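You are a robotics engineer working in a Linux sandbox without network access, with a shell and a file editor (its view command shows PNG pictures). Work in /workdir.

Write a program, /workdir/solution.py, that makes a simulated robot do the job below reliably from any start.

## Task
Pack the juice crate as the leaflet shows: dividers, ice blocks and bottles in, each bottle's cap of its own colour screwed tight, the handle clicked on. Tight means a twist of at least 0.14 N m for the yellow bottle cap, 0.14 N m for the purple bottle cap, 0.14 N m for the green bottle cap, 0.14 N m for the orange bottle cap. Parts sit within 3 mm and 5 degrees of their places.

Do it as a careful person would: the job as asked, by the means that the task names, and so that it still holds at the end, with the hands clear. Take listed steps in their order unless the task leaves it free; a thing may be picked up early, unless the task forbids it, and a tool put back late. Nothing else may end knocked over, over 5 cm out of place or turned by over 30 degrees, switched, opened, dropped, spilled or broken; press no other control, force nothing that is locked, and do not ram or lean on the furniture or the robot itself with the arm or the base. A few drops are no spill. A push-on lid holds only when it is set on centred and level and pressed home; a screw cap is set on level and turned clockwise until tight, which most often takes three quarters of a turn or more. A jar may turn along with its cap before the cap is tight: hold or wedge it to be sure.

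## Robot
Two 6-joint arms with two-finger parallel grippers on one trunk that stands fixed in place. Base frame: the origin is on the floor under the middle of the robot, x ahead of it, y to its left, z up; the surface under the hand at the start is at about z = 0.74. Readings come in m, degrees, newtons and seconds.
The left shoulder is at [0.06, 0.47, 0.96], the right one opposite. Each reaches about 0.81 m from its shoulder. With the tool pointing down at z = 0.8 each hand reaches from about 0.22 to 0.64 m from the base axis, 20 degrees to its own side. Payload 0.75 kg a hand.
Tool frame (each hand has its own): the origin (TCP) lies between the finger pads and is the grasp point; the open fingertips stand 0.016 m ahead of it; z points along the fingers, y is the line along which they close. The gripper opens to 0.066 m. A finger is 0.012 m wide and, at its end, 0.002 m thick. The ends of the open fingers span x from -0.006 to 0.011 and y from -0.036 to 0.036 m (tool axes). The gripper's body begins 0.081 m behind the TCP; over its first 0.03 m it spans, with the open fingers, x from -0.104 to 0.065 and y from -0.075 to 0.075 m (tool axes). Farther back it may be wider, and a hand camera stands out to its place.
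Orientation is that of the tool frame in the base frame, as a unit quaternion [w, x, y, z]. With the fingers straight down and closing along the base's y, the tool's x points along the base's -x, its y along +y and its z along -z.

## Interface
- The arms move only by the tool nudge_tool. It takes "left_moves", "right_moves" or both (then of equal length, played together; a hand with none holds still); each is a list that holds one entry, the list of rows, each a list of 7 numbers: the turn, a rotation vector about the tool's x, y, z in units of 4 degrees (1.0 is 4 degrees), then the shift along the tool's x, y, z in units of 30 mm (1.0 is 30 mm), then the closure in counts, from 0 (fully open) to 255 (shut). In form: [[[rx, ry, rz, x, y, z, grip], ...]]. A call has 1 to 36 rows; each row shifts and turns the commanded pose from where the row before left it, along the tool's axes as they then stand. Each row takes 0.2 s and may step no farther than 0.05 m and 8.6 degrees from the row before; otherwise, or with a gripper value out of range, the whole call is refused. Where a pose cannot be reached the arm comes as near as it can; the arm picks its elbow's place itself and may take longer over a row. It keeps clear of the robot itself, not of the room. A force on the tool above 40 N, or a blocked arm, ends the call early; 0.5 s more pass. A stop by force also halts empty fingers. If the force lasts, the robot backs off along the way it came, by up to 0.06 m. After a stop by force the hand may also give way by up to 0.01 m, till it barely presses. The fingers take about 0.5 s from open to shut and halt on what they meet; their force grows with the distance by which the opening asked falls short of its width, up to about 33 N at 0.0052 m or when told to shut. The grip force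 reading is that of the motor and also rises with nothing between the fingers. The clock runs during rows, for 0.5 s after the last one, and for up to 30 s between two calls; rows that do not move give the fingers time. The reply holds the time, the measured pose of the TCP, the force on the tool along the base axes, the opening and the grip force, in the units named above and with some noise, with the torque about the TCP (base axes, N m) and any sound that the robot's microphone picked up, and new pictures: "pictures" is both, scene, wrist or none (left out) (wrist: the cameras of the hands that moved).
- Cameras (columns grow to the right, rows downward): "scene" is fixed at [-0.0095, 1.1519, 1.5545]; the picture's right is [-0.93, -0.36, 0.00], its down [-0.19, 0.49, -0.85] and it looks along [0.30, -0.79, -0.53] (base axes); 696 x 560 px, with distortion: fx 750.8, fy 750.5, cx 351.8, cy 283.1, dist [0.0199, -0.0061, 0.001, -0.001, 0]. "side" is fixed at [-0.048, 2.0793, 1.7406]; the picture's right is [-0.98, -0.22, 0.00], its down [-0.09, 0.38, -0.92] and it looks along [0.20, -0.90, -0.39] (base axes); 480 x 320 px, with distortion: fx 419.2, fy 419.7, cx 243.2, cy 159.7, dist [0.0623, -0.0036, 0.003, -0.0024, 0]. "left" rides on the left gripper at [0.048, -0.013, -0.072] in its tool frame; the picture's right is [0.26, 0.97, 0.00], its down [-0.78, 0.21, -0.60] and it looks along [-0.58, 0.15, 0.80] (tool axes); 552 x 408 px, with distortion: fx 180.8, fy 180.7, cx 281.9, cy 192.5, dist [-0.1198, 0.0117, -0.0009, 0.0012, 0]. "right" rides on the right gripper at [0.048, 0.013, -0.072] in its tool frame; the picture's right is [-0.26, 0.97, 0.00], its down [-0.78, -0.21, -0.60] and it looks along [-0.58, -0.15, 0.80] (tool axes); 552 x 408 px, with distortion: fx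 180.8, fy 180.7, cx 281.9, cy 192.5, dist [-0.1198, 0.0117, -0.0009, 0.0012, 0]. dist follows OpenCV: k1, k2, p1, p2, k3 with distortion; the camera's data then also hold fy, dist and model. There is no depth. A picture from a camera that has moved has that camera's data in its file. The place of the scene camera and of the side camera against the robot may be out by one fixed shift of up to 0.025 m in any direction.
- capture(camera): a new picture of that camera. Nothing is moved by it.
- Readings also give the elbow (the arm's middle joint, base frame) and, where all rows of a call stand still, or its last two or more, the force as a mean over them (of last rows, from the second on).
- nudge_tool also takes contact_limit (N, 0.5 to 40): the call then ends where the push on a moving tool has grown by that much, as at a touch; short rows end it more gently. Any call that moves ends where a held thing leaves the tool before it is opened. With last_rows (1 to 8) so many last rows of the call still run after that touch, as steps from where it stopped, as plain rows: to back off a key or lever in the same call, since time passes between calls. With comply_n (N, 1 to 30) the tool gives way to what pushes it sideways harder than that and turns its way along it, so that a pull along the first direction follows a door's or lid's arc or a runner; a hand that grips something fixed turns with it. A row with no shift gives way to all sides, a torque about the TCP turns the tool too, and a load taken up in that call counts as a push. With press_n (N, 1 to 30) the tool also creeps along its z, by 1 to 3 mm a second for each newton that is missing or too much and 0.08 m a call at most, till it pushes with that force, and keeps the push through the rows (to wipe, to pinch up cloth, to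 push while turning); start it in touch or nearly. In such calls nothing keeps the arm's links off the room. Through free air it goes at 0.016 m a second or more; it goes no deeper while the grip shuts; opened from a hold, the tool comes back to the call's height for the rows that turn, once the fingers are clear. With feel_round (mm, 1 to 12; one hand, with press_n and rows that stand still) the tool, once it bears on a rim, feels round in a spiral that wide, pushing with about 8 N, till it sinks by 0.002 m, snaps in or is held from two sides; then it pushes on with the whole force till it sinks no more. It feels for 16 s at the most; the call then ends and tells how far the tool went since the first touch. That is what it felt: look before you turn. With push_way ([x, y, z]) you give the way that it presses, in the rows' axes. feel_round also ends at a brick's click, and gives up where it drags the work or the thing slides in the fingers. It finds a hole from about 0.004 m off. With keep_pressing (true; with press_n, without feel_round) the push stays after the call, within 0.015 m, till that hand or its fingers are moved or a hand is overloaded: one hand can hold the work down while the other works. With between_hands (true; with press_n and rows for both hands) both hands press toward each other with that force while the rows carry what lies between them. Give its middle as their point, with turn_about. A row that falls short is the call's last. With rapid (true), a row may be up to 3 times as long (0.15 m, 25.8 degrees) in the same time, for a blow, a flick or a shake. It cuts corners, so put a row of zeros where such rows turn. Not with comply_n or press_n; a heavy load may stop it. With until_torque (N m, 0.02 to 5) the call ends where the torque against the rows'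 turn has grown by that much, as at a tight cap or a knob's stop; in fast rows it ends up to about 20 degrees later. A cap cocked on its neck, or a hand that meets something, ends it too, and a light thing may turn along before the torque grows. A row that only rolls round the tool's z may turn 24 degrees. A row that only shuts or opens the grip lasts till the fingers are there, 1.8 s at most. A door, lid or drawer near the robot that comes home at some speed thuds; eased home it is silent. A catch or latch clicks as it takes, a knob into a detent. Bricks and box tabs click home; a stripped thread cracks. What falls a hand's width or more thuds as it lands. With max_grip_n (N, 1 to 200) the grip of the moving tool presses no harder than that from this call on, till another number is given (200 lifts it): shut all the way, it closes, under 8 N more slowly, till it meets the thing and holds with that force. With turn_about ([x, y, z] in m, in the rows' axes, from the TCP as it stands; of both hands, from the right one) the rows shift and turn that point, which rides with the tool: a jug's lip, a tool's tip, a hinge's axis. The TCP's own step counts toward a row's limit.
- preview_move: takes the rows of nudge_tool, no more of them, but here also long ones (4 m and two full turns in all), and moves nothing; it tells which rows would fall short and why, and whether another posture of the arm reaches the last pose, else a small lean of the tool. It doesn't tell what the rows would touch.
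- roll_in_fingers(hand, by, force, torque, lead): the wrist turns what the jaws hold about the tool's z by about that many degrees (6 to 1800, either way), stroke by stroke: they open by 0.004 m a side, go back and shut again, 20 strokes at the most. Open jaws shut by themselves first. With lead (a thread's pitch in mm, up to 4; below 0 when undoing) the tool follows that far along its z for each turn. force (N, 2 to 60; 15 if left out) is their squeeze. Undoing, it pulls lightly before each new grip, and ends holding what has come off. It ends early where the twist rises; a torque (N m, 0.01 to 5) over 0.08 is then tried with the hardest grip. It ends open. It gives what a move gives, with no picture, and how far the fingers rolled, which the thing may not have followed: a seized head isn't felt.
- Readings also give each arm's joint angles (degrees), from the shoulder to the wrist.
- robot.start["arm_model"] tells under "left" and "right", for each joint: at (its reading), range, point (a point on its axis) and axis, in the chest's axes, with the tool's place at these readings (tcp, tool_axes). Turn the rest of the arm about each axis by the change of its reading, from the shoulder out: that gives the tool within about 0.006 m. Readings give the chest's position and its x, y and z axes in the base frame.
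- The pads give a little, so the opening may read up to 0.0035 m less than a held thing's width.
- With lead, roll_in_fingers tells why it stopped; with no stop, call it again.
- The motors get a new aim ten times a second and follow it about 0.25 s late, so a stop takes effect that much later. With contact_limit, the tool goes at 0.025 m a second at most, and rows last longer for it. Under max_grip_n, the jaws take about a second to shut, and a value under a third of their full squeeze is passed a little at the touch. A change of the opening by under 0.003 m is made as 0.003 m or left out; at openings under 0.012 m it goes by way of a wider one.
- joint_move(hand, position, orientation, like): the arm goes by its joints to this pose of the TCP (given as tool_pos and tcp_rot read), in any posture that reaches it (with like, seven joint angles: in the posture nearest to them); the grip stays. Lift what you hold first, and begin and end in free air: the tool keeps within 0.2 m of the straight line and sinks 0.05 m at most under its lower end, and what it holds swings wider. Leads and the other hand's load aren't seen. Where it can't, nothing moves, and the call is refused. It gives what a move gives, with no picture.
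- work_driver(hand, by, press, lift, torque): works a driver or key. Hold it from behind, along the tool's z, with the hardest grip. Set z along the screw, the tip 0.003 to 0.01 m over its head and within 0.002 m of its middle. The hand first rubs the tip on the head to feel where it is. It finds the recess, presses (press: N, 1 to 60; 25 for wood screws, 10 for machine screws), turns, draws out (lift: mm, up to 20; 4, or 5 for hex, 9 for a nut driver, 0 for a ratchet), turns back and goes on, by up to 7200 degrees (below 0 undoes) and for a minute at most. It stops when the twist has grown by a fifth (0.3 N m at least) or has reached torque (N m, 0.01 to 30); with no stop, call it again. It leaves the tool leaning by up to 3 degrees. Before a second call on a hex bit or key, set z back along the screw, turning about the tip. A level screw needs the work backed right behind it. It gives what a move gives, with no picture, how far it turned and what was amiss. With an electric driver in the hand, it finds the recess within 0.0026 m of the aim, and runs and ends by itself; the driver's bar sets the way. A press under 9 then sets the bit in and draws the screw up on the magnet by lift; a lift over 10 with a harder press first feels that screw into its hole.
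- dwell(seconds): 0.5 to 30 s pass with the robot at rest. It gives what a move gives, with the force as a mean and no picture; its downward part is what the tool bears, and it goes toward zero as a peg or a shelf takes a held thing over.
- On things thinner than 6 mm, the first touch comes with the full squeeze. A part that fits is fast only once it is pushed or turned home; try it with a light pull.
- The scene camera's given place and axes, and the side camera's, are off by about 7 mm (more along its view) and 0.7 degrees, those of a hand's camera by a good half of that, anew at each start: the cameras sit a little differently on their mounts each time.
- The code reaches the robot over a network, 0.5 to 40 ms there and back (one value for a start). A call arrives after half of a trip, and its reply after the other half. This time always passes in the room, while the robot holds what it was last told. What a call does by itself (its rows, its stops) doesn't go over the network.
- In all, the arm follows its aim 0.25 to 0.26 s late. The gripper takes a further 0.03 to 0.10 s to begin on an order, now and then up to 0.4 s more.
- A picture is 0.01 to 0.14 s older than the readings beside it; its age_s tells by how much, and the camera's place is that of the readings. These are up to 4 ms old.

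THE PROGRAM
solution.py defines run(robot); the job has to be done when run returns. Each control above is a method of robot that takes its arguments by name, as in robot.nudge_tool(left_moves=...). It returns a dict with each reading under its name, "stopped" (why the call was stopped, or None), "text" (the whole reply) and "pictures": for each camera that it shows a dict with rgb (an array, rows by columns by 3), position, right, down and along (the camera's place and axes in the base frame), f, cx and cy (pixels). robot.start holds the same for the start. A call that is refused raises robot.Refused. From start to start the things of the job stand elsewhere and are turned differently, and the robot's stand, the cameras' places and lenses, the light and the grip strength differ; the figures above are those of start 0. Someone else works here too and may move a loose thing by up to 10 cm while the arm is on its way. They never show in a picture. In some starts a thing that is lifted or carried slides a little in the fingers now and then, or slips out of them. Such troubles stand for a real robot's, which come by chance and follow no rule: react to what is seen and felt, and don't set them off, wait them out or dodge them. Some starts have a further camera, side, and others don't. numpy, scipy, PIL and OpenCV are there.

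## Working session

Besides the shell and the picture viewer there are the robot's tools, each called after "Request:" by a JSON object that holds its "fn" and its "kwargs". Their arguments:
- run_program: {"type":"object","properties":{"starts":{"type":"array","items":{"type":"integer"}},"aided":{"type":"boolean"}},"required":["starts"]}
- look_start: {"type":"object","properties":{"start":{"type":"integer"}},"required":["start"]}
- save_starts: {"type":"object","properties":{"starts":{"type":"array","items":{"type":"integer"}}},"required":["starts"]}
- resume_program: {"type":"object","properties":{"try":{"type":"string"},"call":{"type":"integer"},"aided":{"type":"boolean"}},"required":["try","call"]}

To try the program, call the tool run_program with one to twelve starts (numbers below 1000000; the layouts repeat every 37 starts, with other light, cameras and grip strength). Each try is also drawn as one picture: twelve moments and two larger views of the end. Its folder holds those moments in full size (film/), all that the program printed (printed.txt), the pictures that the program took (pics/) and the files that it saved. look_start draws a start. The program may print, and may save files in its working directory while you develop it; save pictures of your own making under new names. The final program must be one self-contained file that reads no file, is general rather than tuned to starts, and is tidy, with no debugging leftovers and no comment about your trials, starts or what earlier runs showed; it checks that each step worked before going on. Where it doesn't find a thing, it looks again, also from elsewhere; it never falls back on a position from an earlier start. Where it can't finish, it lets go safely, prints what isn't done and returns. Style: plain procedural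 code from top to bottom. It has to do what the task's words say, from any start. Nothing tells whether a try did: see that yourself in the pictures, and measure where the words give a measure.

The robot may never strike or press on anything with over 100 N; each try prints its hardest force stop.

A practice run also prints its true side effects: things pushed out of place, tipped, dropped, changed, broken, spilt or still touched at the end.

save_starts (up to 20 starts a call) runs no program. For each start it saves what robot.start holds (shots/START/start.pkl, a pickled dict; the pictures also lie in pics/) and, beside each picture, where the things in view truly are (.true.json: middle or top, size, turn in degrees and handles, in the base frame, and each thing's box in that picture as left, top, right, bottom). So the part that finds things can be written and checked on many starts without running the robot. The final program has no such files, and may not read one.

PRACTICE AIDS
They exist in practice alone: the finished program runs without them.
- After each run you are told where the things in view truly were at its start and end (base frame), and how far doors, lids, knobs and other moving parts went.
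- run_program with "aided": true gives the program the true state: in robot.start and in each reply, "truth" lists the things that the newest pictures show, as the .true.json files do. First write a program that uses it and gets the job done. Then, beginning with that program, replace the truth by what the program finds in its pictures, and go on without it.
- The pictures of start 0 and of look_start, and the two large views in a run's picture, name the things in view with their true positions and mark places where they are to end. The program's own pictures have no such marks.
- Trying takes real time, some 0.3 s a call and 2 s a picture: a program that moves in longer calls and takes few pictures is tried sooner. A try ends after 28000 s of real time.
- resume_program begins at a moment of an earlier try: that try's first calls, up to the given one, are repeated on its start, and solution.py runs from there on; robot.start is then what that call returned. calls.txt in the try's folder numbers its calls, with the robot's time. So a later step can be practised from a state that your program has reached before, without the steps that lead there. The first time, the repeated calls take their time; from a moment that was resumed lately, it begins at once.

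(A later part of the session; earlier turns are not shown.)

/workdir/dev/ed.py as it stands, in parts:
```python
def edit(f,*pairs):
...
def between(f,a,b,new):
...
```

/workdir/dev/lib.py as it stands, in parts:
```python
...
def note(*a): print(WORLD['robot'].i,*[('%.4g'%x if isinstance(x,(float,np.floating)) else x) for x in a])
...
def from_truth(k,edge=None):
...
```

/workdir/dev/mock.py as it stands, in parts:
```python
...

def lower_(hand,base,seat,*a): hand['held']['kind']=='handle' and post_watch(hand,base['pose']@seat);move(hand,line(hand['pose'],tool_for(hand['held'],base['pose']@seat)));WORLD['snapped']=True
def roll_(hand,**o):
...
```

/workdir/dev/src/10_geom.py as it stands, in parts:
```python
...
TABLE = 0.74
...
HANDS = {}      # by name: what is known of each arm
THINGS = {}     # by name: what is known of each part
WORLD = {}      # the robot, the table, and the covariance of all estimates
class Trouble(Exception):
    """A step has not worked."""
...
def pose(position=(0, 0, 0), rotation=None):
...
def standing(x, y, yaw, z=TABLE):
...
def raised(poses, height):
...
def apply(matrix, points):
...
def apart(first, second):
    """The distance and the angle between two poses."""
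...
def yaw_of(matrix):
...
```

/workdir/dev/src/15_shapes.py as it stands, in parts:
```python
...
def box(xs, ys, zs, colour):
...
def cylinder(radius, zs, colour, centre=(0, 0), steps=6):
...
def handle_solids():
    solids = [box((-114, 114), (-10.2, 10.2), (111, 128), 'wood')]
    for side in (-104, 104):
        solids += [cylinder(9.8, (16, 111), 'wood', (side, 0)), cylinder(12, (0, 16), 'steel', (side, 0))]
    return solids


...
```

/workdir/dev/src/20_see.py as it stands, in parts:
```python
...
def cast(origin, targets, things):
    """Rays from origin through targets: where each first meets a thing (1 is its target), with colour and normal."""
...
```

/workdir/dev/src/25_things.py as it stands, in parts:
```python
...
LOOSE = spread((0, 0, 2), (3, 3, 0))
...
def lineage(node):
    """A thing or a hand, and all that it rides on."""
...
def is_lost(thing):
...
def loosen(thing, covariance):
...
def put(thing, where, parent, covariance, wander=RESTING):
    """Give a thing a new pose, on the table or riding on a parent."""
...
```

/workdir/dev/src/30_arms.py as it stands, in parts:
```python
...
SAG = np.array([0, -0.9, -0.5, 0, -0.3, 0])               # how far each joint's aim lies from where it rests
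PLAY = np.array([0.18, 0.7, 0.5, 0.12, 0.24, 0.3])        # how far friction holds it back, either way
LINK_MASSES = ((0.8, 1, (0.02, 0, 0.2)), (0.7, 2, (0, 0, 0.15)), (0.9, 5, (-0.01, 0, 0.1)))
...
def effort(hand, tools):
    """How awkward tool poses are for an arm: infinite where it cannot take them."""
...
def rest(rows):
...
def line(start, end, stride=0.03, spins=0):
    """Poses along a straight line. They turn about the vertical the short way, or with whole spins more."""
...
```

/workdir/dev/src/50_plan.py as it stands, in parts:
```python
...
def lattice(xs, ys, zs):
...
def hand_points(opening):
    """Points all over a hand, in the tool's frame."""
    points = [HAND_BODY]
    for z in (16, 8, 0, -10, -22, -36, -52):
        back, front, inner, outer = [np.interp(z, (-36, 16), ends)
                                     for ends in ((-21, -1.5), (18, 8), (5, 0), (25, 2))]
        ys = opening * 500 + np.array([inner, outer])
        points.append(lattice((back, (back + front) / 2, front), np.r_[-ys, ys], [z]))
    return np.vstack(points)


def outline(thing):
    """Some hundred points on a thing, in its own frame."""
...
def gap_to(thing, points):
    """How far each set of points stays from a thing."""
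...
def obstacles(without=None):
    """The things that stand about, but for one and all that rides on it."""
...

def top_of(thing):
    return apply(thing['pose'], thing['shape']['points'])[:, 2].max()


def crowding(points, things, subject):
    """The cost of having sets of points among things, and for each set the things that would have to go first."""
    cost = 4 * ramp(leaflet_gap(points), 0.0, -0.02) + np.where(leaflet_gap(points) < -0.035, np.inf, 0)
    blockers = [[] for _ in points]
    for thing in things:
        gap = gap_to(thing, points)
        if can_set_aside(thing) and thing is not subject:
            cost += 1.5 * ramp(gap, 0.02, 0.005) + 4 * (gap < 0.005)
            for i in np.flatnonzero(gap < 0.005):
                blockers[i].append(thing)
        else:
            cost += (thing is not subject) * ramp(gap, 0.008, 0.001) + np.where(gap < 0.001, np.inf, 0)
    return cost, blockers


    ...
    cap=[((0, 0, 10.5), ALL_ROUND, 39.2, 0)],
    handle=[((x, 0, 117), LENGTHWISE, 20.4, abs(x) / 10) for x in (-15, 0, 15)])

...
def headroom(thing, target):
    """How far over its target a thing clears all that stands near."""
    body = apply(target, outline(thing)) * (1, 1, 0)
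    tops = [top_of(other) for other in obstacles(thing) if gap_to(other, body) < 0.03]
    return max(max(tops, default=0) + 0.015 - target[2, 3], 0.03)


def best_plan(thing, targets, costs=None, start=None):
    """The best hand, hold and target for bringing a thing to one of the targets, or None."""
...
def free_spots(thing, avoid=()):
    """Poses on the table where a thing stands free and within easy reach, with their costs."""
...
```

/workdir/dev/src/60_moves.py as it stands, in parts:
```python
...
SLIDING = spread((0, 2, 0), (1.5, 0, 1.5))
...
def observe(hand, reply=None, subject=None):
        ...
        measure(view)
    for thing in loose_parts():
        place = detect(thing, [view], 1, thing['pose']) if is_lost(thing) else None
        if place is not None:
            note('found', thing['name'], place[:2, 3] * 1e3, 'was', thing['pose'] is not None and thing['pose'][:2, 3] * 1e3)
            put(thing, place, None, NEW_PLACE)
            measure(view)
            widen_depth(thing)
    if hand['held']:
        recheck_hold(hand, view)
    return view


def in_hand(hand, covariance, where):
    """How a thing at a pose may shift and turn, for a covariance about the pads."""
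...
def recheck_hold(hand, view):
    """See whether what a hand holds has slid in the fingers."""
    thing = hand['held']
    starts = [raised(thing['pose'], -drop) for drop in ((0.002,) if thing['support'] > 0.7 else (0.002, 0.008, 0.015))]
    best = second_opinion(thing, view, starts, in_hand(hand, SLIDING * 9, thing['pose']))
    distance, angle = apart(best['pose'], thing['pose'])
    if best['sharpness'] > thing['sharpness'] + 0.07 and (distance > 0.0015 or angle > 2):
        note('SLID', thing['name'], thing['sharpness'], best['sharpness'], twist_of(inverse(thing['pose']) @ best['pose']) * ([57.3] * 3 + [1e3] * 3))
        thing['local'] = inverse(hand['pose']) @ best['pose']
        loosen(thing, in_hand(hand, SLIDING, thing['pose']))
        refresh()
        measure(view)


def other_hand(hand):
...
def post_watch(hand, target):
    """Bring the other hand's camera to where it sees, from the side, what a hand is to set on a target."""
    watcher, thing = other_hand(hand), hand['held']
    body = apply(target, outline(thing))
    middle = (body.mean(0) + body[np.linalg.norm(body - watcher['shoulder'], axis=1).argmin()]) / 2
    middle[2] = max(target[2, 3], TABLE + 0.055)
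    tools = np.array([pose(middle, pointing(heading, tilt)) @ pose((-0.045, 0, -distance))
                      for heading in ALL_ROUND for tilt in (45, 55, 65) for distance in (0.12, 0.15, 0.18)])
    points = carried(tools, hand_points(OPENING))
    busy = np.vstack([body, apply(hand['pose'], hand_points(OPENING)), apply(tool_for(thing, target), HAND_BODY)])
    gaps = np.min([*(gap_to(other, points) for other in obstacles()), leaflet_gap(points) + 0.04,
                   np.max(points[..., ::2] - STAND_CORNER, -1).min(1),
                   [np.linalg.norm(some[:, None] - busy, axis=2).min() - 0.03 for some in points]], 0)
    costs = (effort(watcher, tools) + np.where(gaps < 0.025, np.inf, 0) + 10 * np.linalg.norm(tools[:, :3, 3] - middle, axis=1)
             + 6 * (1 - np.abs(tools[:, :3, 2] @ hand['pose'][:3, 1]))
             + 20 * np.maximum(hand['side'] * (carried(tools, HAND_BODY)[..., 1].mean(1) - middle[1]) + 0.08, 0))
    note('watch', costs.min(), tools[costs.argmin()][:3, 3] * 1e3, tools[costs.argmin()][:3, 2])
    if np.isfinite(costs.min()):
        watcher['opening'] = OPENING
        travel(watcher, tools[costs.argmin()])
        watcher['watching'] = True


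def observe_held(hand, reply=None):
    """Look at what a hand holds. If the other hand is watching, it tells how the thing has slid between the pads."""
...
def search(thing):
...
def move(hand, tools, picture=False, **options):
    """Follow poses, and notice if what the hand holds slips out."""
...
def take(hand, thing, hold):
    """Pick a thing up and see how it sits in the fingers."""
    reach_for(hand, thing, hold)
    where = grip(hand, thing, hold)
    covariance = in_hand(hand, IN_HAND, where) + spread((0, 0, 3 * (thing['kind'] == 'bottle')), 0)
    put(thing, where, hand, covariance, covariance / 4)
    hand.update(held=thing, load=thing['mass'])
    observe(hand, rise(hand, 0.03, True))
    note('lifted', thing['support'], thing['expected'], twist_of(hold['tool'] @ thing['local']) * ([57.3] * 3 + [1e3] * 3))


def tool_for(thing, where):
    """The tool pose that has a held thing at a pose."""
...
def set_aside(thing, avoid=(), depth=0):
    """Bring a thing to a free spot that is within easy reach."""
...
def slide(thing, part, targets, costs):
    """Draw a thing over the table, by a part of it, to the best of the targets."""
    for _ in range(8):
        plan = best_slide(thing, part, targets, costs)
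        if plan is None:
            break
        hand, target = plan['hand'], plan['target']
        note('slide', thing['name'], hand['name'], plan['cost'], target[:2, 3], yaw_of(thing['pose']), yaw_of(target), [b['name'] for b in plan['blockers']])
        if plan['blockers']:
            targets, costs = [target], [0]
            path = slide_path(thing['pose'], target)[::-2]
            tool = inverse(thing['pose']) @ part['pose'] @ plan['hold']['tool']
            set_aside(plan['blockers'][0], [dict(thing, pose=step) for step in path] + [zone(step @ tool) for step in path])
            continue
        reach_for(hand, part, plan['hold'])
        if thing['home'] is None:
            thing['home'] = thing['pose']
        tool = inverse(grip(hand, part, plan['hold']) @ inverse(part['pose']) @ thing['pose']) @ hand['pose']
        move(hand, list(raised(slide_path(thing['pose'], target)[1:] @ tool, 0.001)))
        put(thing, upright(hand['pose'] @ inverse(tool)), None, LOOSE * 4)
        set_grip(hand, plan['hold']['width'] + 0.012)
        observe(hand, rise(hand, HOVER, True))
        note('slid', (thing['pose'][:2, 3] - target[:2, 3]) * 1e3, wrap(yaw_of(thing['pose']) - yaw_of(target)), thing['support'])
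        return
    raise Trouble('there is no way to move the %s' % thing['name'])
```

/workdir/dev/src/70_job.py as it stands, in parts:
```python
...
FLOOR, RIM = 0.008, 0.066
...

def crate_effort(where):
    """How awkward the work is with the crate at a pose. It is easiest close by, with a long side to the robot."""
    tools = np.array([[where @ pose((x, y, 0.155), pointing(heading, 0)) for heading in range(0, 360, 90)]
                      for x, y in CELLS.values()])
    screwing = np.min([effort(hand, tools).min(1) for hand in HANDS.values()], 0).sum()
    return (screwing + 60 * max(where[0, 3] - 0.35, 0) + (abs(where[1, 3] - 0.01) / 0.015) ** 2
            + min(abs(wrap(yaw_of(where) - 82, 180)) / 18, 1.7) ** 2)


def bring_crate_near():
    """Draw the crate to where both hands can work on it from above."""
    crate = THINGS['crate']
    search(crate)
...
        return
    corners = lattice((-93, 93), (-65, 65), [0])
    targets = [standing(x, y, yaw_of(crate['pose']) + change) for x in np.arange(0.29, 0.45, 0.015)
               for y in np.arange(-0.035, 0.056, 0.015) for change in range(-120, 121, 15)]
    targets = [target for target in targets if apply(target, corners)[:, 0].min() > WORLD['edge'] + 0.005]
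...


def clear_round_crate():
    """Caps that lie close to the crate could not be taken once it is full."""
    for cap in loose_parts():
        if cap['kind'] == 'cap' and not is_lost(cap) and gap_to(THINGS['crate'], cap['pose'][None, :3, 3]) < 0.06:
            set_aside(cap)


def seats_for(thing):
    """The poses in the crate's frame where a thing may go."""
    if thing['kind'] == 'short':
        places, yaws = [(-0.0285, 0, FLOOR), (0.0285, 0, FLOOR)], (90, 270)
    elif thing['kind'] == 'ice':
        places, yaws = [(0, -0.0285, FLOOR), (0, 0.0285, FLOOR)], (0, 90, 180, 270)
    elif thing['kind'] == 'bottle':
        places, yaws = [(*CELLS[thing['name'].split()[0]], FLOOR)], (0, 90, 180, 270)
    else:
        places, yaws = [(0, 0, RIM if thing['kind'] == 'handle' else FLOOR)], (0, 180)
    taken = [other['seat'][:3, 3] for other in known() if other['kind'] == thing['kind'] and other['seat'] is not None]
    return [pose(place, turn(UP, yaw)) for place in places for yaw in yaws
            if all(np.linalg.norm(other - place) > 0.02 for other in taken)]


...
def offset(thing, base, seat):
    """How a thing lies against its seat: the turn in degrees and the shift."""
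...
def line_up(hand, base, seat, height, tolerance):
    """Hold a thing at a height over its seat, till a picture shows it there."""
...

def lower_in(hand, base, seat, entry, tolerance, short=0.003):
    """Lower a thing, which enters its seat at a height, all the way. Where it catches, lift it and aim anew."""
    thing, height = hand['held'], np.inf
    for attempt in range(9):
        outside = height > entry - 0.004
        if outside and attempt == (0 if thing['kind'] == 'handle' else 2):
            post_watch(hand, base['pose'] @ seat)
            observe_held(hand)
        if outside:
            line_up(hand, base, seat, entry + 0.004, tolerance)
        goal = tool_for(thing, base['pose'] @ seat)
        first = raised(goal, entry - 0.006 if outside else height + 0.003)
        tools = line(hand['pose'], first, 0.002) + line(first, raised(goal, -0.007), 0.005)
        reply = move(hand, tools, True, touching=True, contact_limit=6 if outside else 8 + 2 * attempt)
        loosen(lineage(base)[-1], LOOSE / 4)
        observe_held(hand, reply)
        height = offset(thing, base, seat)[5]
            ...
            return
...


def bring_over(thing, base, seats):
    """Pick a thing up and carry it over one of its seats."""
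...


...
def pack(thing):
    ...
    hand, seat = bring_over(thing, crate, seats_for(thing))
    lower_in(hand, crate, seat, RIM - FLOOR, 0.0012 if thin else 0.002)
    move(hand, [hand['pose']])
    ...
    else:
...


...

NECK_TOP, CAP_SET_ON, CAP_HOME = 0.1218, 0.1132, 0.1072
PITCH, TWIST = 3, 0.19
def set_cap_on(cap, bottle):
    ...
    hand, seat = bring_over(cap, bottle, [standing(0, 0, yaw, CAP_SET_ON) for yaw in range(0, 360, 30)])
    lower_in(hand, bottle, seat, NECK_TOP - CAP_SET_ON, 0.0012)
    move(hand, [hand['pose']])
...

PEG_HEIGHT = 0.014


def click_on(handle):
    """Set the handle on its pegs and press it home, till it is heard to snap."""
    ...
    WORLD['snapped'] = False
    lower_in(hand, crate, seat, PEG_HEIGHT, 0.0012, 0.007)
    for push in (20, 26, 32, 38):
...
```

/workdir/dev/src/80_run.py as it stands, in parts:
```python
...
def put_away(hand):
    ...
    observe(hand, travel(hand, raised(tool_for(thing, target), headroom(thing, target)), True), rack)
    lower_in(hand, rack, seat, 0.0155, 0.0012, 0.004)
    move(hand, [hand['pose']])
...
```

```bash
cd /workdir/dev; python - <<'E'
from ed import *
edit('15_shapes.py',"box((-114, 114), (-10.2, 10.2), (111, 128), 'wood')","box((-115, 115), (-10.8, 10.8), (110.2, 128), 'wood')","cylinder(9.8, (16, 111)","cylinder(9.8, (16, 110.2)")
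edit('30_arms.py',"PLAY = np.array([0.18, 0.7, 0.5, 0.12, 0.24, 0.3]) ","PLAY = np.array([0.15, 0.75, 0.42, 0.12, 0.18, 0.22])")
edit('50_plan.py',"LENGTHWISE, 20.4, abs","LENGTHWISE, 21.6, abs",
"""        gap = gap_to(thing, points)
        if can""","""        gap = gap_to(thing, points) - 0.004 * (thing['kind'] == 'crate' and thing is not subject)
        if can""",
"""    for z in (16, 8, 0, -10, -22, -36, -52):
        back, front, inner, outer = [np.interp(z, (-36, 16), ends)
                                     for ends in ((-21, -1.5), (18, 8), (5, 0), (25, 2))]
        ys = opening * 500 + np.array([inner, outer])
""","""    for z in (16, 8, 0, -9, -18, -27, -36, -45, -55):
        back, front, inner, outer = [np.interp(z, (-55, -36, 16), ends)
                                     for ends in ((-27, -21, -1.5), (26, 18, 8), (7, 5, 0), (26, 25, 2))]
        ys = opening * 500 + np.linspace(inner, outer, 2 + (z < -10))
""",
"def top_of(thing):",'''def caps_beside(thing, where):
    """Caps that would lie so close to the crate at a pose that they could not be taken once it is full."""
    return [cap for cap in obstacles(thing) if thing['kind'] == 'crate' and cap['kind'] == 'cap' and not is_lost(cap)
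            and gap_to(dict(thing, pose=where), cap['pose'][None, :3, 3]) < 0.06]


def top_of(thing):''')
edit('60_moves.py',"""    if hand['held']:
        recheck_hold""","""    if hand['held'] and not other_hand(hand)['watching']:
        recheck_hold""",
"if best['sharpness'] > thing['sharpness'] + 0.07 and","if best['sharpness'] > max(thing['sharpness'] + 0.07, 0.5) and",
"put(thing, where, hand, covariance, covariance / 4)","put(thing, where, hand, covariance, in_hand(hand, SLIDING / 4, where) + covariance / 50)",
"""        if plan['blockers']:
            targets, costs = [target], [0]""","""        blockers = plan['blockers'] + [cap for cap in caps_beside(thing, target) if cap not in caps_beside(thing, thing['pose'])]
        if blockers:
            targets, costs = [target], [0]""",
"set_aside(plan['blockers'][0], [dict(thing, pose=step)","set_aside(blockers[0], [dict(thing, pose=step)",
"""    costs = (effort(watcher, tools) + np""","""    costs = (effort(watcher, tools) + np""",
"""    note('watch',""","""    hovering = raised(target, max(thing['pose'][2, 3] - target[2, 3], 0) / 2 + entry / 2)
    for i in np.flatnonzero(np.isfinite(costs)):
        eye = apply(tools[i], watcher['mount'][:3, 3])
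        costs[i] += 12 * np.mean(cast(eye, apply(hovering, outline(thing)[::3]), obstacles())[0] < 1)
    note('watch',""")
edit('60_moves.py',"    hovering = raised(target, max(thing['pose'][2, 3] - target[2, 3], 0) / 2 + entry / 2)\n","","apply(hovering, outline(thing)[::3])","body[::3]",
"""    body = apply(target, outline(thing))
""","""    body = apply(target, outline(thing))
""",
'''"""Bring the other hand's camera to where it sees, from the side, what a hand is to set on a target."""''','''"""Bring the other hand's camera to where it sees from the side what a hand will hold at a pose."""''',
"middle[2] = max(target[2, 3], TABLE + 0.055)","middle[2] = max(target[2, 3] - 0.02, TABLE + 0.05)",
"[cap for cap in caps_beside(thing, target) if cap not in caps_beside(thing, thing['pose'])]","caps_beside(thing, target)")
between('70_job.py','def clear_round_crate','def seats_for','''def clear_round_crate():
    """Take away caps that lie close to the crate, if need be after drawing the crate off."""
    crate = THINGS['crate']
    for cap in caps_beside(crate, crate['pose']):
        if best_plan(cap, *free_spots(cap)) is None:
            targets = [target for target in crate_places(0.11) if not caps_beside(crate, target)]
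            slide(crate, crate, targets, [np.dot(apart(target, crate['pose']), (30, 0.1)) for target in targets])
        set_aside(cap)


''')
between('70_job.py','def bring_crate_near','    slide(crate, crate, targets, [5','''def crate_places(width):
    """Poses for the crate, well on the table and up to a width from the middle."""
    corners = lattice((-93, 93), (-65, 65), [0])
    places = [standing(x, 0.01 + y, yaw_of(THINGS['crate']['pose']) + change) for x in np.arange(0.29, 0.45, 0.015)
              for y in np.linspace(-width, width, 7) for change in range(-120, 121, 15)]
    return [place for place in places if apply(place, corners)[:, 0].min() > WORLD['edge'] + 0.005]


def bring_crate_near():
    """Draw the crate to where both hands can work on it from above."""
    crate = THINGS['crate']
    search(crate)
    if crate_effort(crate['pose']) < WORLD['effort_allowed']:
        return
    targets = crate_places(0.045)
''')
edit('80_run.py',"""            clear_round_crate()
""","""            clear_round_crate()
            bring_crate_near()
""")
between('70_job.py','def lower_in','def bring_over','''def lower_in(hand, base, seat):
    """Lower a thing into its seat. Where it catches, lift it and aim anew, in the end with the other hand watching."""
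    thing, height = hand['held'], np.inf
    entry, tolerance, short, play = np.array(FITS['slot' if base['kind'] == 'rack' else thing['kind']][:4]) * 1e-3
    for attempt in range(9):
        outside = height > entry - 0.004
        if outside and attempt >= FITS[thing['kind']][4] and not other_hand(hand)['watching']:
            post_watch(hand, raised(base['pose'] @ seat, entry + 0.006))
            observe_held(hand)
        if outside:
            line_up(hand, base, seat, entry + 0.006, tolerance)
        goal = tool_for(thing, base['pose'] @ seat)
        first = raised(goal, entry - 0.006 if outside else height + 0.003)
        tools = line(hand['pose'], first, 0.002) + line(first, raised(goal, -0.007), 0.005)
        reply = move(hand, tools, True, touching=True, contact_limit=6 if outside else 8 + 2 * attempt)
        loosen(lineage(base)[-1], LOOSE / 4)
        observe_held(hand, reply)
        height = offset(thing, base, seat)[5]
        note('lowered', offset(thing, base, seat) * ([1] * 3 + [1e3] * 3), hand['force'], bool(reply['stopped']), thing['support'])
        if height < short and (attempt > 4 or np.linalg.norm(offset(thing, base, seat)[3:5]) < play):
            return
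    raise Trouble('the %s does not go in' % thing['name'])


''')
edit('70_job.py',"""

def crate_effort""","""
# For each kind, in millimetres: the height over its seat at which it enters, how well it is to be lined up there, and
# how far over and beside its seat it may seem to rest. Last, after how many misses the other hand comes to watch.
FITS = dict(short=(58, 1.2, 3, 2, 3), long=(58, 1.2, 3, 2, 3), slot=(15.5, 1.2, 4, 3, 3), ice=(58, 2, 3.5, 1.5, 1),
            bottle=(58, 2, 3.5, 3.5, 1), cap=(8.6, 1.2, 3, 1.5, 3), handle=(14, 1.2, 7, 4, 0))


def crate_effort""","lower_in(hand, crate, seat, RIM - FLOOR, 0.0012 if thin else 0.002)","lower_in(hand, crate, seat)",
"lower_in(hand, bottle, seat, NECK_TOP - CAP_SET_ON, 0.0012)","lower_in(hand, bottle, seat)","NECK_TOP, CAP_SET_ON, CAP_HOME = 0.1218, 0.1132, 0.1072","CAP_SET_ON, CAP_HOME = 0.1132, 0.1072",
"lower_in(hand, crate, seat, PEG_HEIGHT, 0.0012, 0.007)","lower_in(hand, crate, seat)","PEG_HEIGHT = 0.014\n\n\n","")
edit('80_run.py',"lower_in(hand, rack, seat, 0.0155, 0.0012, 0.004)","lower_in(hand, rack, seat)")
s=open('mock.py').read().replace("hand['held']['kind']=='handle' and post_watch(hand,base['pose']@seat)","hand['held']['kind'] in ('handle','bottle') and post_watch(hand,raised(base['pose']@seat,FITS[hand['held']['kind']][0]*1e-3+.006))")
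s+="_ft=from_truth\ndef from_truth(k):\n    _ft(k)\n    for h in HANDS.values(): h['mount']=pose((0.048,-0.013*h['side'],-0.072))\n";open('mock.py','w').write(s)
E
python t9.py 2 4 9 | cut -c1-700
```

```text
2 18s aside purple bottle | aside orange cap | aside yellow cap | slid | effort 0.1 | watch 3.9 [276.24 133.03 932.11] [ 0.71 -0.41 -0.57] | watch 3.8 [220.53 145.13 932.11] [ 0.71 -0.41 -0.57] | watch 5.0 [302.17  94.44 932.11] [-0.   -0.82 -0.57] | watch 6.3 [252.44  21.67 932.11] [ 0.71 -0.41 -0.57] | watch 4.8 [ 415.8  -127.96  910.18] [-0.64  0.64 -0.42]
4 17s aside green cap | aside purple cap | aside orange cap | slid | effort 0.2 | slid | return 0.06 | aside first ice block | return 0.06 | watch 5.1 [378.64  46.1  896.18] [-0.64 -0.64 -0.42] | watch 6.3 [321.6   81.04 932.11] [ 0.21 -0.79 -0.57] | watch 3.8 [247.49 138.36 932.11] [ 0.71 -0.41 -0.57] | watch 3.7 [190.62 138.24 932.11] [ 0.71 -0.41 -0.57] | watch 5.0 [190.78 -84.88 922.86] [ 0.88  0.23 -0.42]
9 16s aside first ice block | slid | effort 0.2 | watch 4.0 [232.49 138.36 932.11] [ 0.71 -0.41 -0.57] | watch 3.7 [175.61 138.49 932.11] [ 0.71 -0.41 -0.57] | purple bottle right 5.2 51 | aside purple bottle | watch 5.4 [312.56  81.04 932.11] [-0.21 -0.79 -0.57] | watch 6.0 [232.62  24.24 932.11] [ 0.71 -0.41 -0.57] | watch 5.0 [175.78 -84.88 922.86] [ 0.88  0.23 -0.42]
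```

```bash
cd /workdir/dev; cat build.sh; ./build.sh; wc -l src/*.py ../solution.py; cat sm.sh
```

```text
#!/bin/bash
# usage: build.sh [test file]  -> /workdir/solution.py (development build)
cd /workdir/dev; cat src/[1-8]*.py $1 src/99_dev.py > /workdir/solution.py; python -m py_compile /workdir/solution.py
   111 src/10_geom.py
   127 src/15_shapes.py
   185 src/20_see.py
   344 src/25_things.py
   187 src/30_arms.py
   103 src/40_survey.py
   274 src/50_plan.py
   280 src/60_moves.py
   324 src/70_job.py
    84 src/80_run.py
    43 src/99_dev.py
  2062 ../solution.py
  4124 total
#!/bin/bash
# summary of a batch: sm.sh 015
for d in /workdir/runs/$1*; do echo "== $(basename $d) $(grep -c lowered $d/notes.txt) lowerings"; grep -E "SLID|TROUBLE|gone|found|SLIPPED|rechecked|watch|HANDLE|return rack${2:+|$2}" $d/notes.txt | cut -c1-130 | head -${3:-30}; done
```

```bash
cd /workdir/dev; cat src/70_job.py src/80_run.py src/99_dev.py
```

```text
# ---------------------------------------------------------------- the job

FLOOR, RIM = 0.008, 0.066
CELLS = dict(green=(-0.057, 0.0285), orange=(0.057, 0.0285), yellow=(-0.057, -0.0285), purple=(0.057, -0.0285))

# For each kind, in millimetres: the height over its seat at which it enters, how well it is to be lined up there, and
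# how far over and beside its seat it may seem to rest. Last, after how many misses the other hand comes to watch.
FITS = dict(short=(58, 1.2, 3, 2, 3), long=(58, 1.2, 3, 2, 3), slot=(15.5, 1.2, 4, 3, 3), ice=(58, 2, 3.5, 1.5, 1),
            bottle=(58, 2, 3.5, 3.5, 1), cap=(8.6, 1.2, 3, 1.5, 3), handle=(14, 1.2, 7, 4, 0))


def crate_effort(where):
    """How awkward the work is with the crate at a pose. It is easiest close by, with a long side to the robot."""
    tools = np.array([[where @ pose((x, y, 0.155), pointing(heading, 0)) for heading in range(0, 360, 90)]
                      for x, y in CELLS.values()])
    screwing = np.min([effort(hand, tools).min(1) for hand in HANDS.values()], 0).sum()
    return (screwing + 60 * max(where[0, 3] - 0.35, 0) + (abs(where[1, 3] - 0.01) / 0.015) ** 2
            + min(abs(wrap(yaw_of(where) - 82, 180)) / 18, 1.7) ** 2)


def crate_places(width):
    """Poses for the crate, well on the table and up to a width from the middle."""
    corners = lattice((-93, 93), (-65, 65), [0])
    places = [standing(x, 0.01 + y, yaw_of(THINGS['crate']['pose']) + change) for x in np.arange(0.29, 0.45, 0.015)
              for y in np.linspace(-width, width, 7) for change in range(-120, 121, 15)]
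    return [place for place in places if apply(place, corners)[:, 0].min() > WORLD['edge'] + 0.005]


def bring_crate_near():
    """Draw the crate to where both hands can work on it from above."""
    crate = THINGS['crate']
    search(crate)
    if crate_effort(crate['pose']) < WORLD['effort_allowed']:
        return
    targets = crate_places(0.045)
    slide(crate, crate, targets, [5 * crate_effort(target) + apart(target, crate['pose'])[1] / 20 for target in targets])
    WORLD['effort_allowed'] = min(crate_effort(crate['pose']), 12) + 4
    note('crate effort', crate_effort(crate['pose']), WORLD['edge'], crate['pose'][:2, 3] * 1e3, yaw_of(crate['pose']))


def clear_round_crate():
    """Take away caps that lie close to the crate, if need be after drawing the crate off."""
    crate = THINGS['crate']
    for cap in caps_beside(crate, crate['pose']):
        if best_plan(cap, *free_spots(cap)) is None:
            targets = [target for target in crate_places(0.11) if not caps_beside(crate, target)]
            slide(crate, crate, targets, [np.dot(apart(target, crate['pose']), (30, 0.1)) for target in targets])
        set_aside(cap)


def seats_for(thing):
    """The poses in the crate's frame where a thing may go."""
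    if thing['kind'] == 'short':
        places, yaws = [(-0.0285, 0, FLOOR), (0.0285, 0, FLOOR)], (90, 270)
    elif thing['kind'] == 'ice':
        places, yaws = [(0, -0.0285, FLOOR), (0, 0.0285, FLOOR)], (0, 90, 180, 270)
    elif thing['kind'] == 'bottle':
        places, yaws = [(*CELLS[thing['name'].split()[0]], FLOOR)], (0, 90, 180, 270)
    else:
        places, yaws = [(0, 0, RIM if thing['kind'] == 'handle' else FLOOR)], (0, 180)
    taken = [other['seat'][:3, 3] for other in known() if other['kind'] == thing['kind'] and other['seat'] is not None]
    return [pose(place, turn(UP, yaw)) for place in places for yaw in yaws
            if all(np.linalg.norm(other - place) > 0.02 for other in taken)]


def bring_rack_near():
    """Draw the rack nearer, by one of its dividers, if another is out of reach."""
    rack = THINGS['rack']
    search(rack)
    dividers = [thing for thing in THINGS.values() if thing['parent'] is rack]
    shifts = np.arange(-0.105, 0.106, 0.015)
    targets = [rack['pose'] @ pose((0, shift, 0)) for shift in shifts]
    costs = 30 * np.abs(shifts) + 2 * (np.abs(shifts) > 0.001)
    for divider in dividers:
        seats = [THINGS['crate']['pose'] @ seat for seat in seats_for(divider)]
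        plans = [best_plan(divider, seats, start=target @ divider['local']) for target in targets]
        costs += [plan['cost'] if plan else np.inf for plan in plans]
    if np.isfinite(costs.min()) and abs(shifts[costs.argmin()]) > 0.001:
        way = np.sign(shifts[costs.argmin()])
        nearest = max(dividers, key=lambda divider: way * divider['local'][1, 3])
        slide(rack, nearest, targets, np.where(shifts * way > 0.001, costs, np.inf))


def return_rack(rack):
    """Push the empty rack back to its place with both fingertips."""
    for _ in range(5):
        if rack['home'] is None:
            return
        search(rack)
        shift = (inverse(rack['pose']) @ rack['home'])[1, 3]
        if abs(shift) < 0.025:
            return
        way = np.sign(shift)
        tool = pose((0, -way * 0.0623, 0.009), pointing(way * 90, 20)) @ pose((0.0015, 0, -0.016))
        start, end = (rack['pose'] @ pose((0, offset, 0)) @ tool for offset in (-way * 0.008, shift - way * 0.005))
        hand = min(HANDS.values(), key=lambda hand: np.linalg.norm(hand['shoulder'] - start[:3, 3]))
        blockers = crowding(apply(start, hand_points(OPENING))[None], obstacles(rack), None)[1][0]
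        note('return rack', shift, [b['name'] for b in blockers])
        if blockers:
            set_aside(blockers[0], [zone(start)])
            continue
        clear_the_way(hand)
        hand['opening'] = OPENING
        observe(hand, travel(hand, raised(start, 0.03), True))
        move(hand, within_reach(hand, line(hand['pose'], start, 0.008) + line(start, end, 0.008)), contact_limit=20)
        pushed = (inverse(rack['pose']) @ hand['pose'] @ inverse(tool))[1, 3]
        put(rack, rack['pose'] @ pose((0, way * max(way * pushed, 0), 0)), None, LOOSE * 4)
        observe(hand, move(hand, line(hand['pose'], raised(start, 0.05), 0.015), True))
    raise Trouble('the rack is not back in its place')


def plan_for(thing, base, seats):
    """A plan for bringing a thing to one of its seats on a base, after clearing what stands in the way."""
    fetched = False
    for _ in range(8):
        search(thing)
        search(base)
        plan = best_plan(thing, [base['pose'] @ seat for seat in seats])
        note('plan', thing['name'], plan and (plan['hand']['name'], round(plan['cost'], 1), round(180 - tilt_of(plan['hold']['tool'])), [b['name'] for b in plan['blockers']]))
        if plan and plan['blockers']:
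            set_aside(plan['blockers'][0], [zone(thing['pose']), zone(plan['target'])])
        elif can_set_aside(thing) and not fetched and (plan is None or plan['cost'] > 5):
            set_aside(thing)
            fetched = True
        elif plan:
            return plan['hand'], plan['hold'], inverse(base['pose']) @ plan['target']
        else:
            break
    raise Trouble('there is no way to bring the %s to its place' % thing['name'])


def misfit(thing, where):
    """How far, at most, the foot of a thing lies beside its place at a pose."""
    foot = thing['shape']['points'][thing['shape']['points'][:, 2] < 0.004]
    return np.linalg.norm((apply(thing['pose'], foot) - apply(where, foot))[:, :2], axis=1).max()


def offset(thing, base, seat):
    """How a thing lies against its seat: the turn in degrees and the shift."""
    twist = twist_of(inverse(base['pose'] @ seat) @ thing['pose'])
    return np.r_[np.degrees(twist[:3]), twist[3:]]


def line_up(hand, base, seat, height, tolerance):
    """Hold a thing at a height over its seat, till a picture shows it there."""
    thing = hand['held']
    for attempt in range(6):
        if is_lost(base):
            raise Trouble('the %s is not where it was' % base['name'])
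        target = base['pose'] @ seat
        goal = raised(tool_for(thing, target), height)
        note('line up', misfit(thing, target) * 1e3, offset(thing, base, seat) * ([1] * 3 + [1e3] * 3), thing['support'], base['support'])
        if attempt and misfit(thing, target) < tolerance * (1 + attempt / 5):
            return
        if misfit(thing, target) > 0.004:
            move(hand, line(hand['pose'], raised(goal, max(hand['pose'][2, 3] - goal[2, 3], 0)), 0.01))
        for _ in range(5):
            move(hand, line(hand['pose'], goal, 0.012))
            if misfit(thing, target) < tolerance * 0.8 and abs(goal[2, 3] - hand['pose'][2, 3]) < 0.002:
                break
        observe_held(hand)
    raise Trouble('the %s does not come into line' % thing['name'])


def lower_in(hand, base, seat):
    """Lower a thing into its seat. Where it catches, lift it and aim anew, in the end with the other hand watching."""
    thing, height = hand['held'], np.inf
    entry, tolerance, short, play = np.array(FITS['slot' if base['kind'] == 'rack' else thing['kind']][:4]) * 1e-3
    for attempt in range(9):
        outside = height > entry - 0.004
        if outside and attempt >= FITS[thing['kind']][4] and not other_hand(hand)['watching']:
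            post_watch(hand, raised(base['pose'] @ seat, entry + 0.006))
            observe_held(hand)
        if outside:
            line_up(hand, base, seat, entry + 0.006, tolerance)
        goal = tool_for(thing, base['pose'] @ seat)
        first = raised(goal, entry - 0.006 if outside else height + 0.003)
        tools = line(hand['pose'], first, 0.002) + line(first, raised(goal, -0.007), 0.005)
        reply = move(hand, tools, True, touching=True, contact_limit=6 if outside else 8 + 2 * attempt)
        loosen(lineage(base)[-1], LOOSE / 4)
        observe_held(hand, reply)
        height = offset(thing, base, seat)[5]
        note('lowered', offset(thing, base, seat) * ([1] * 3 + [1e3] * 3), hand['force'], bool(reply['stopped']), thing['support'])
        if height < short and (attempt > 4 or np.linalg.norm(offset(thing, base, seat)[3:5]) < play):
            return
    raise Trouble('the %s does not go in' % thing['name'])


def bring_over(thing, base, seats):
    """Pick a thing up and carry it over one of its seats."""
    hand, hold, seat = plan_for(thing, base, seats)
    take(hand, thing, hold)
    target = base['pose'] @ seat
    observe(hand, travel(hand, raised(tool_for(thing, target), headroom(thing, target)), True), base)
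    if apart(target, base['pose'] @ seat)[0] > 0.02:
        raise Trouble('the %s is not where it was' % base['name'])
    return hand, seat


def in_place(thing, seat):
    """Whether the last picture showed a thing on its seat in the crate."""
    distance, angle = apart(THINGS['crate']['pose'] @ seat, thing['pose'])
    return not missed(thing) and distance < (0.004 if thing['kind'] == 'bottle' else 0.0025) and angle < 4.5


def pack(thing):
    """Put a divider, an ice block or a bottle into the crate."""
    crate, thin = THINGS['crate'], thing['kind'] in ('short', 'long')
    if thing['parent'] is THINGS['rack']:
        bring_rack_near()
    hand, seat = bring_over(thing, crate, seats_for(thing))
    lower_in(hand, crate, seat)
    move(hand, [hand['pose']])
    if thin:
        let_go(hand, crate['pose'] @ seat, crate, spread((0.3, 0.5, 0.2), (0.4, 0.3, 1)), RESTING / 4)
    else:
        where = crate['pose'] @ upright(inverse(crate['pose']) @ thing['pose'], FLOOR)
        let_go(hand, where, crate, spread((0.5, 0.5, 2), (1, 1, 0.7)))
    note('PACKED', thing['name'], offset(thing, crate, seat) * ([1] * 3 + [1e3] * 3), thing['support'], thing['expected'])
    if not in_place(thing, seat):
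        raise Trouble('the %s is not in its place' % thing['name'])
    thing['seat'] = seat


# ---------------------------------------------------------------- the caps

CAP_SET_ON, CAP_HOME = 0.1132, 0.1072
PITCH, TWIST = 3, 0.19


def set_cap_on(cap, bottle):
    """Set a cap level on the neck of its bottle."""
    hand, seat = bring_over(cap, bottle, [standing(0, 0, yaw, CAP_SET_ON) for yaw in range(0, 360, 30)])
    lower_in(hand, bottle, seat)
    move(hand, [hand['pose']])
    let_go(hand, bottle['pose'] @ seat, bottle, spread((2, 2, 0), (0.5, 0.5, 0.8)))
    note('SET ON', offset(cap, bottle, seat) * ([1] * 3 + [1e3] * 3), cap['support'])


def reach_from_above(cap):
    """Bring the hand that does it most easily straight down round a cap on its bottle."""
    holds = [dict(hold, tool=hold['tool'] @ pose((PAD[0], 0, 0.001))) for hold in holds_of(cap)
             if tilt_of(hold['tool']) > 179]
    tools = cap['pose'] @ np.array([hold['tool'] for hold in holds])
    crowded = hand_cost(tools, holds, 0.009, cap, obstacles(cap))[0]
    costs = {name: effort(hand, tools) + crowded + (arm_joints(hand, tools)[:, 5] / 60) ** 2 for name, hand in HANDS.items()}
    name = min(costs, key=lambda name: costs[name].min())
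    if not np.isfinite(costs[name].min()):
        raise Trouble('the %s is out of reach' % cap['name'])
    reach_for(HANDS[name], cap, holds[costs[name].argmin()])
    return HANDS[name]


def screw_tight(cap, bottle):
    """Turn a cap in short spells, as the hand strays over a long one. It is tight when it has come down its thread
    and the wrist has twice in a row felt the twist asked for."""
    stops = 0
    for _ in range(10):
        hand = reach_from_above(cap)
        wrist = hand['joints'][5]
        reply = roll(hand, by=270, torque=TWIST, lead=PITCH)
        rolled = reply.get('fingers rolled', 0)
        note('rolled', rolled, reply.get('strokes'), reply['stopped'], reply.get('heard'), (hand['pose'][:3, 3] - cap['pose'][:3, 3]) * 1e3, wrist, hand['joints'][5], hand['width'])
        height = max(cap['local'][2, 3] - rolled / 360 * PITCH * 1e-3, CAP_HOME)
        put(cap, bottle['pose'] @ pose((0, 0, height)), bottle, spread((1.5, 1.5, 0), (0.3, 0.3, 2)))
        loosen(bottle, spread((0, 0, 5), (1.5, 1.5, 0)))
        rise(hand, HOVER)
        observe(hand, nudge(hand, [np.r_[UP * np.radians(wrist - hand['joints'][5]), 0, 0, 0]] + rest(1), True), cap)
        note('SCREWED', twist_of(cap['local']) * ([57.3] * 3 + [1e3] * 3), cap['support'])
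        stops = 0 if 'torque' not in (reply['stopped'] or '') else stops + 1 if rolled < 50 else 1
        if stops > 1 and cap['local'][2, 3] < CAP_HOME + 0.0025:
            cap['seat'] = pose((0, 0, CAP_HOME))
            return
    raise Trouble('the %s is not tight' % cap['name'])


def straighten(cap, bottle):
    """A bottle turns along with its cap till it wedges: turn it back to square, which takes next to no twist."""
    crate = THINGS['crate']
    for attempt in range(4):
        distance, angle = apart(crate['pose'] @ bottle['seat'], bottle['pose'])
        note('bottle', offset(bottle, crate, bottle['seat']) * ([1] * 3 + [1e3] * 3), bottle['support'])
        if distance < 0.0022 + 0.0002 * attempt and angle < 2.5 + 0.5 * attempt:
            return
        hand = reach_from_above(cap)
        set_grip(hand, 0)
        square = crate['pose'] @ bottle['seat']
        move(hand, line(hand['pose'], square @ inverse(bottle['pose']) @ hand['pose']))
        set_grip(hand, 0.05)
        put(bottle, square, crate, spread((0.3, 0.3, 2), (1.5, 1.5, 0.5)))
        observe(hand, rise(hand, HOVER, True), cap)
    raise Trouble('the %s is not square' % bottle['name'])


def close_bottle(colour):
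    cap, bottle = THINGS[colour + ' cap'], THINGS[colour + ' bottle']
    if cap['parent'] is not bottle:
        set_cap_on(cap, bottle)
    if cap['seat'] is None:
        screw_tight(cap, bottle)
    straighten(cap, bottle)


# ---------------------------------------------------------------- the handle

def click_on(handle):
    """Set the handle on its pegs and press it home, till it is heard to snap."""
    crate = THINGS['crate']
    hand, seat = bring_over(handle, crate, seats_for(handle))
    WORLD['snapped'] = False
    lower_in(hand, crate, seat)
    for push in (20, 26, 32, 38):
        goal = raised(tool_for(handle, crate['pose'] @ seat), -0.002 - push * 0.0006)
        reply = move(hand, line(hand['pose'], goal, 0.002), touching=True, contact_limit=push)
        note('pressed', push, hand['force'], reply['stopped'] is not None)
        if WORLD['snapped']:
            break
    move(hand, [hand['pose']])
    let_go(hand, crate['pose'] @ seat, crate, spread((0.5, 0.5, 0.2), (0.3, 0.3, 1.5)))
    note('HANDLE', WORLD['snapped'], offset(handle, crate, seat) * ([1] * 3 + [1e3] * 3), handle['support'])
    if not WORLD['snapped']:
        raise Trouble('the handle has not clicked on')


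# ---------------------------------------------------------------- from start to end

def back_off(hand):
    """Open fingers that hold nothing loose, and lift the hand from among the things."""
    if not hand['held'] and hand['opening'] == 0:
        set_grip(hand, min(hand['width'] + 0.009, OPENING))
    if hand['pose'][2, 3] < TABLE + 0.16:
        rise(hand, HOVER)


def put_away(hand):
    """Put what a hand holds back into the rack, or on a free spot of the table."""
    thing, rack = hand['held'], THINGS['rack']
    clear_the_way(hand)
    if 'slot' not in thing:
        return put_down(hand, best_target(hand, *free_spots(thing)))
    search(rack)
    target = best_target(hand, [rack['pose'] @ thing['slot'] @ standing(0, 0, yaw, 0) for yaw in (0, 180)])
    seat = inverse(rack['pose']) @ target
    observe(hand, travel(hand, raised(tool_for(thing, target), headroom(thing, target)), True), rack)
    lower_in(hand, rack, seat)
    move(hand, [hand['pose']])
    let_go(hand, rack['pose'] @ seat, rack, IN_RACK, IN_RACK / 25)


def free_hands():
    for hand in HANDS.values():
        back_off(hand)
        if hand['held']:
            put_away(hand)


def persist(step, *arguments):
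    """Do a step, with the crate at hand. Where it goes wrong, free the hands, look again, and begin it anew."""
    reason = None
    for attempt in range(6):
        try:
            if attempt:
                free_hands()
            for thing in loose_parts():
                look_for(thing)
            bring_crate_near()
            clear_round_crate()
            bring_crate_near()
            return step(*arguments)
        except (Trouble, WORLD['robot'].Refused) as trouble:
            note('TROUBLE', trouble)
            reason = trouble
    raise Trouble(reason)


def withdraw():
    """Leave the hands empty and clear, each on its own side."""
    for hand in HANDS.values():
        try:
            back_off(hand)
            if hand['held']:
                put_away(hand)
            travel(hand, lookout(hand, *LOOKOUTS[-1]))
        except (Trouble, WORLD['robot'].Refused):
            if hand['held']:
                follow(hand, line(hand['pose'], raised(hand['pose'], TABLE - hand['held']['pose'][2, 3]), 0.005), contact_limit=12)
            set_grip(hand, OPENING)
            follow(hand, line(hand['pose'], raised(hand['pose'], HOVER), 0.012))


def run(robot):
    set_up(robot)
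    steps = [('put the %s in' % thing['name'], pack, thing) for thing in THINGS.values()
             if thing['kind'] in ('short', 'long', 'ice', 'bottle')]
    steps.insert(3, ('push the rack back', return_rack, THINGS['rack']))
    steps += [('screw the %s cap tight' % colour, close_bottle, colour) for colour in JUICES]
    steps.append(('click the handle on', click_on, THINGS['handle']))
    survey()
    try:
        while steps:
            note('STEP', steps[0][0]); checkpoint(str(len(WORLD['robot'].log) - 1))
            persist(*steps[0][1:])
            steps.pop(0)
    except Trouble as trouble:
        print('Stopped, as %s. Not done: %s.' % (trouble, ', '.join(step[0] for step in steps)))
    withdraw()

# ---- development harness
import pickle, time, traceback, os
np.set_printoptions(precision=2, suppress=True, linewidth=220)
class Logged:
    def __init__(s, robot):
        s.robot = robot; s.Refused = robot.Refused; s.start = robot.start; s.log = [('start', {}, s.strip(robot.start), None)]; s.last = robot.start; s.t0 = time.time()
    def strip(s, r):
        r = dict(r)
        if r.get('pictures'): r['pictures'] = {k: dict(p, rgb=cv2.imencode('.png', p['rgb'])[1]) for k, p in r['pictures'].items() if k in ('left', 'right')}
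        return r
    def __getattr__(s, name):
        def call(**kw):
            state = snapshot()
            r = getattr(s.robot, name)(**kw); s.last = r
            s.log.append((name, kw, s.strip(r), state)); return r
        return call
def snapshot():
    return dict(hands={n: {k: np.copy(h[k]) for k in ('pose', 'errors', 'mount', 'tint', 'lead', 'joints', 'load') if k in h} for n, h in HANDS.items()},
                things={n: dict(pose=t['pose'], parent=t['parent'] and t['parent']['name'], support=t['support'], expected=t['expected'], lost=t['lost']) for n, t in THINGS.items()})
_notes = []
def note(*a):
    R = WORLD['robot']; _notes.append('%d %.0fs ' % (len(R.log) - 1, R.last['t']) + ' '.join(('%.3g' % x if isinstance(x, (float, np.floating)) else '[' + ' '.join('%.1f' % v if abs(x).max() > 1 else '%.2f' % v for v in x) + ']' if isinstance(x, np.ndarray) else str(x)) for x in a))
    open('notes.txt', 'a').write(_notes[-1] + '\n')
def checkpoint(name):
    pickle.dump((HANDS, THINGS, {k: v for k, v in WORLD.items() if k != 'robot'}), open('state_%s.pkl' % name, 'wb'))
def restore(robot, path):
    h, t, w = pickle.load(open(path, 'rb')); HANDS.update(h); THINGS.update(t); WORLD.update(w, robot=robot); take_in(robot.start)
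_follows = []; _follow = follow
def follow(hand, tools, picture=False, pause=0, touching=False, **options):
    before, lead = hand['joints'].copy(), hand['lead'].copy(); goals = arm_joints(hand, np.array(tools)); start = arm_joints(hand, hand['pose'])
    r = _follow(hand, tools, picture, pause, touching, **options)
    _follows.append(dict(hand=hand['name'], start=start, lead=lead, goals=goals, end=arm_joints(hand, hand['pose']), err=hand['pose'][:3, 3] - tools[-1][:3, 3], stopped=r['stopped'], touching=touching, limit=options.get('contact_limit'), load=hand['load'], call=len(WORLD['robot'].log) - 1))
    return r
_run = run
def run(robot):
    R = Logged(robot)
    try: _run(R)
    except Exception: print(traceback.format_exc()[-1500:])
    R.log.append(('end', {}, {}, snapshot()))
    print('calls', len(R.log), 'wall %.0f' % (time.time() - R.t0))
    pickle.dump(_follows, open('follows.pkl', 'wb'))
    pickle.dump(R.log, open('log.pkl', 'wb'))
```

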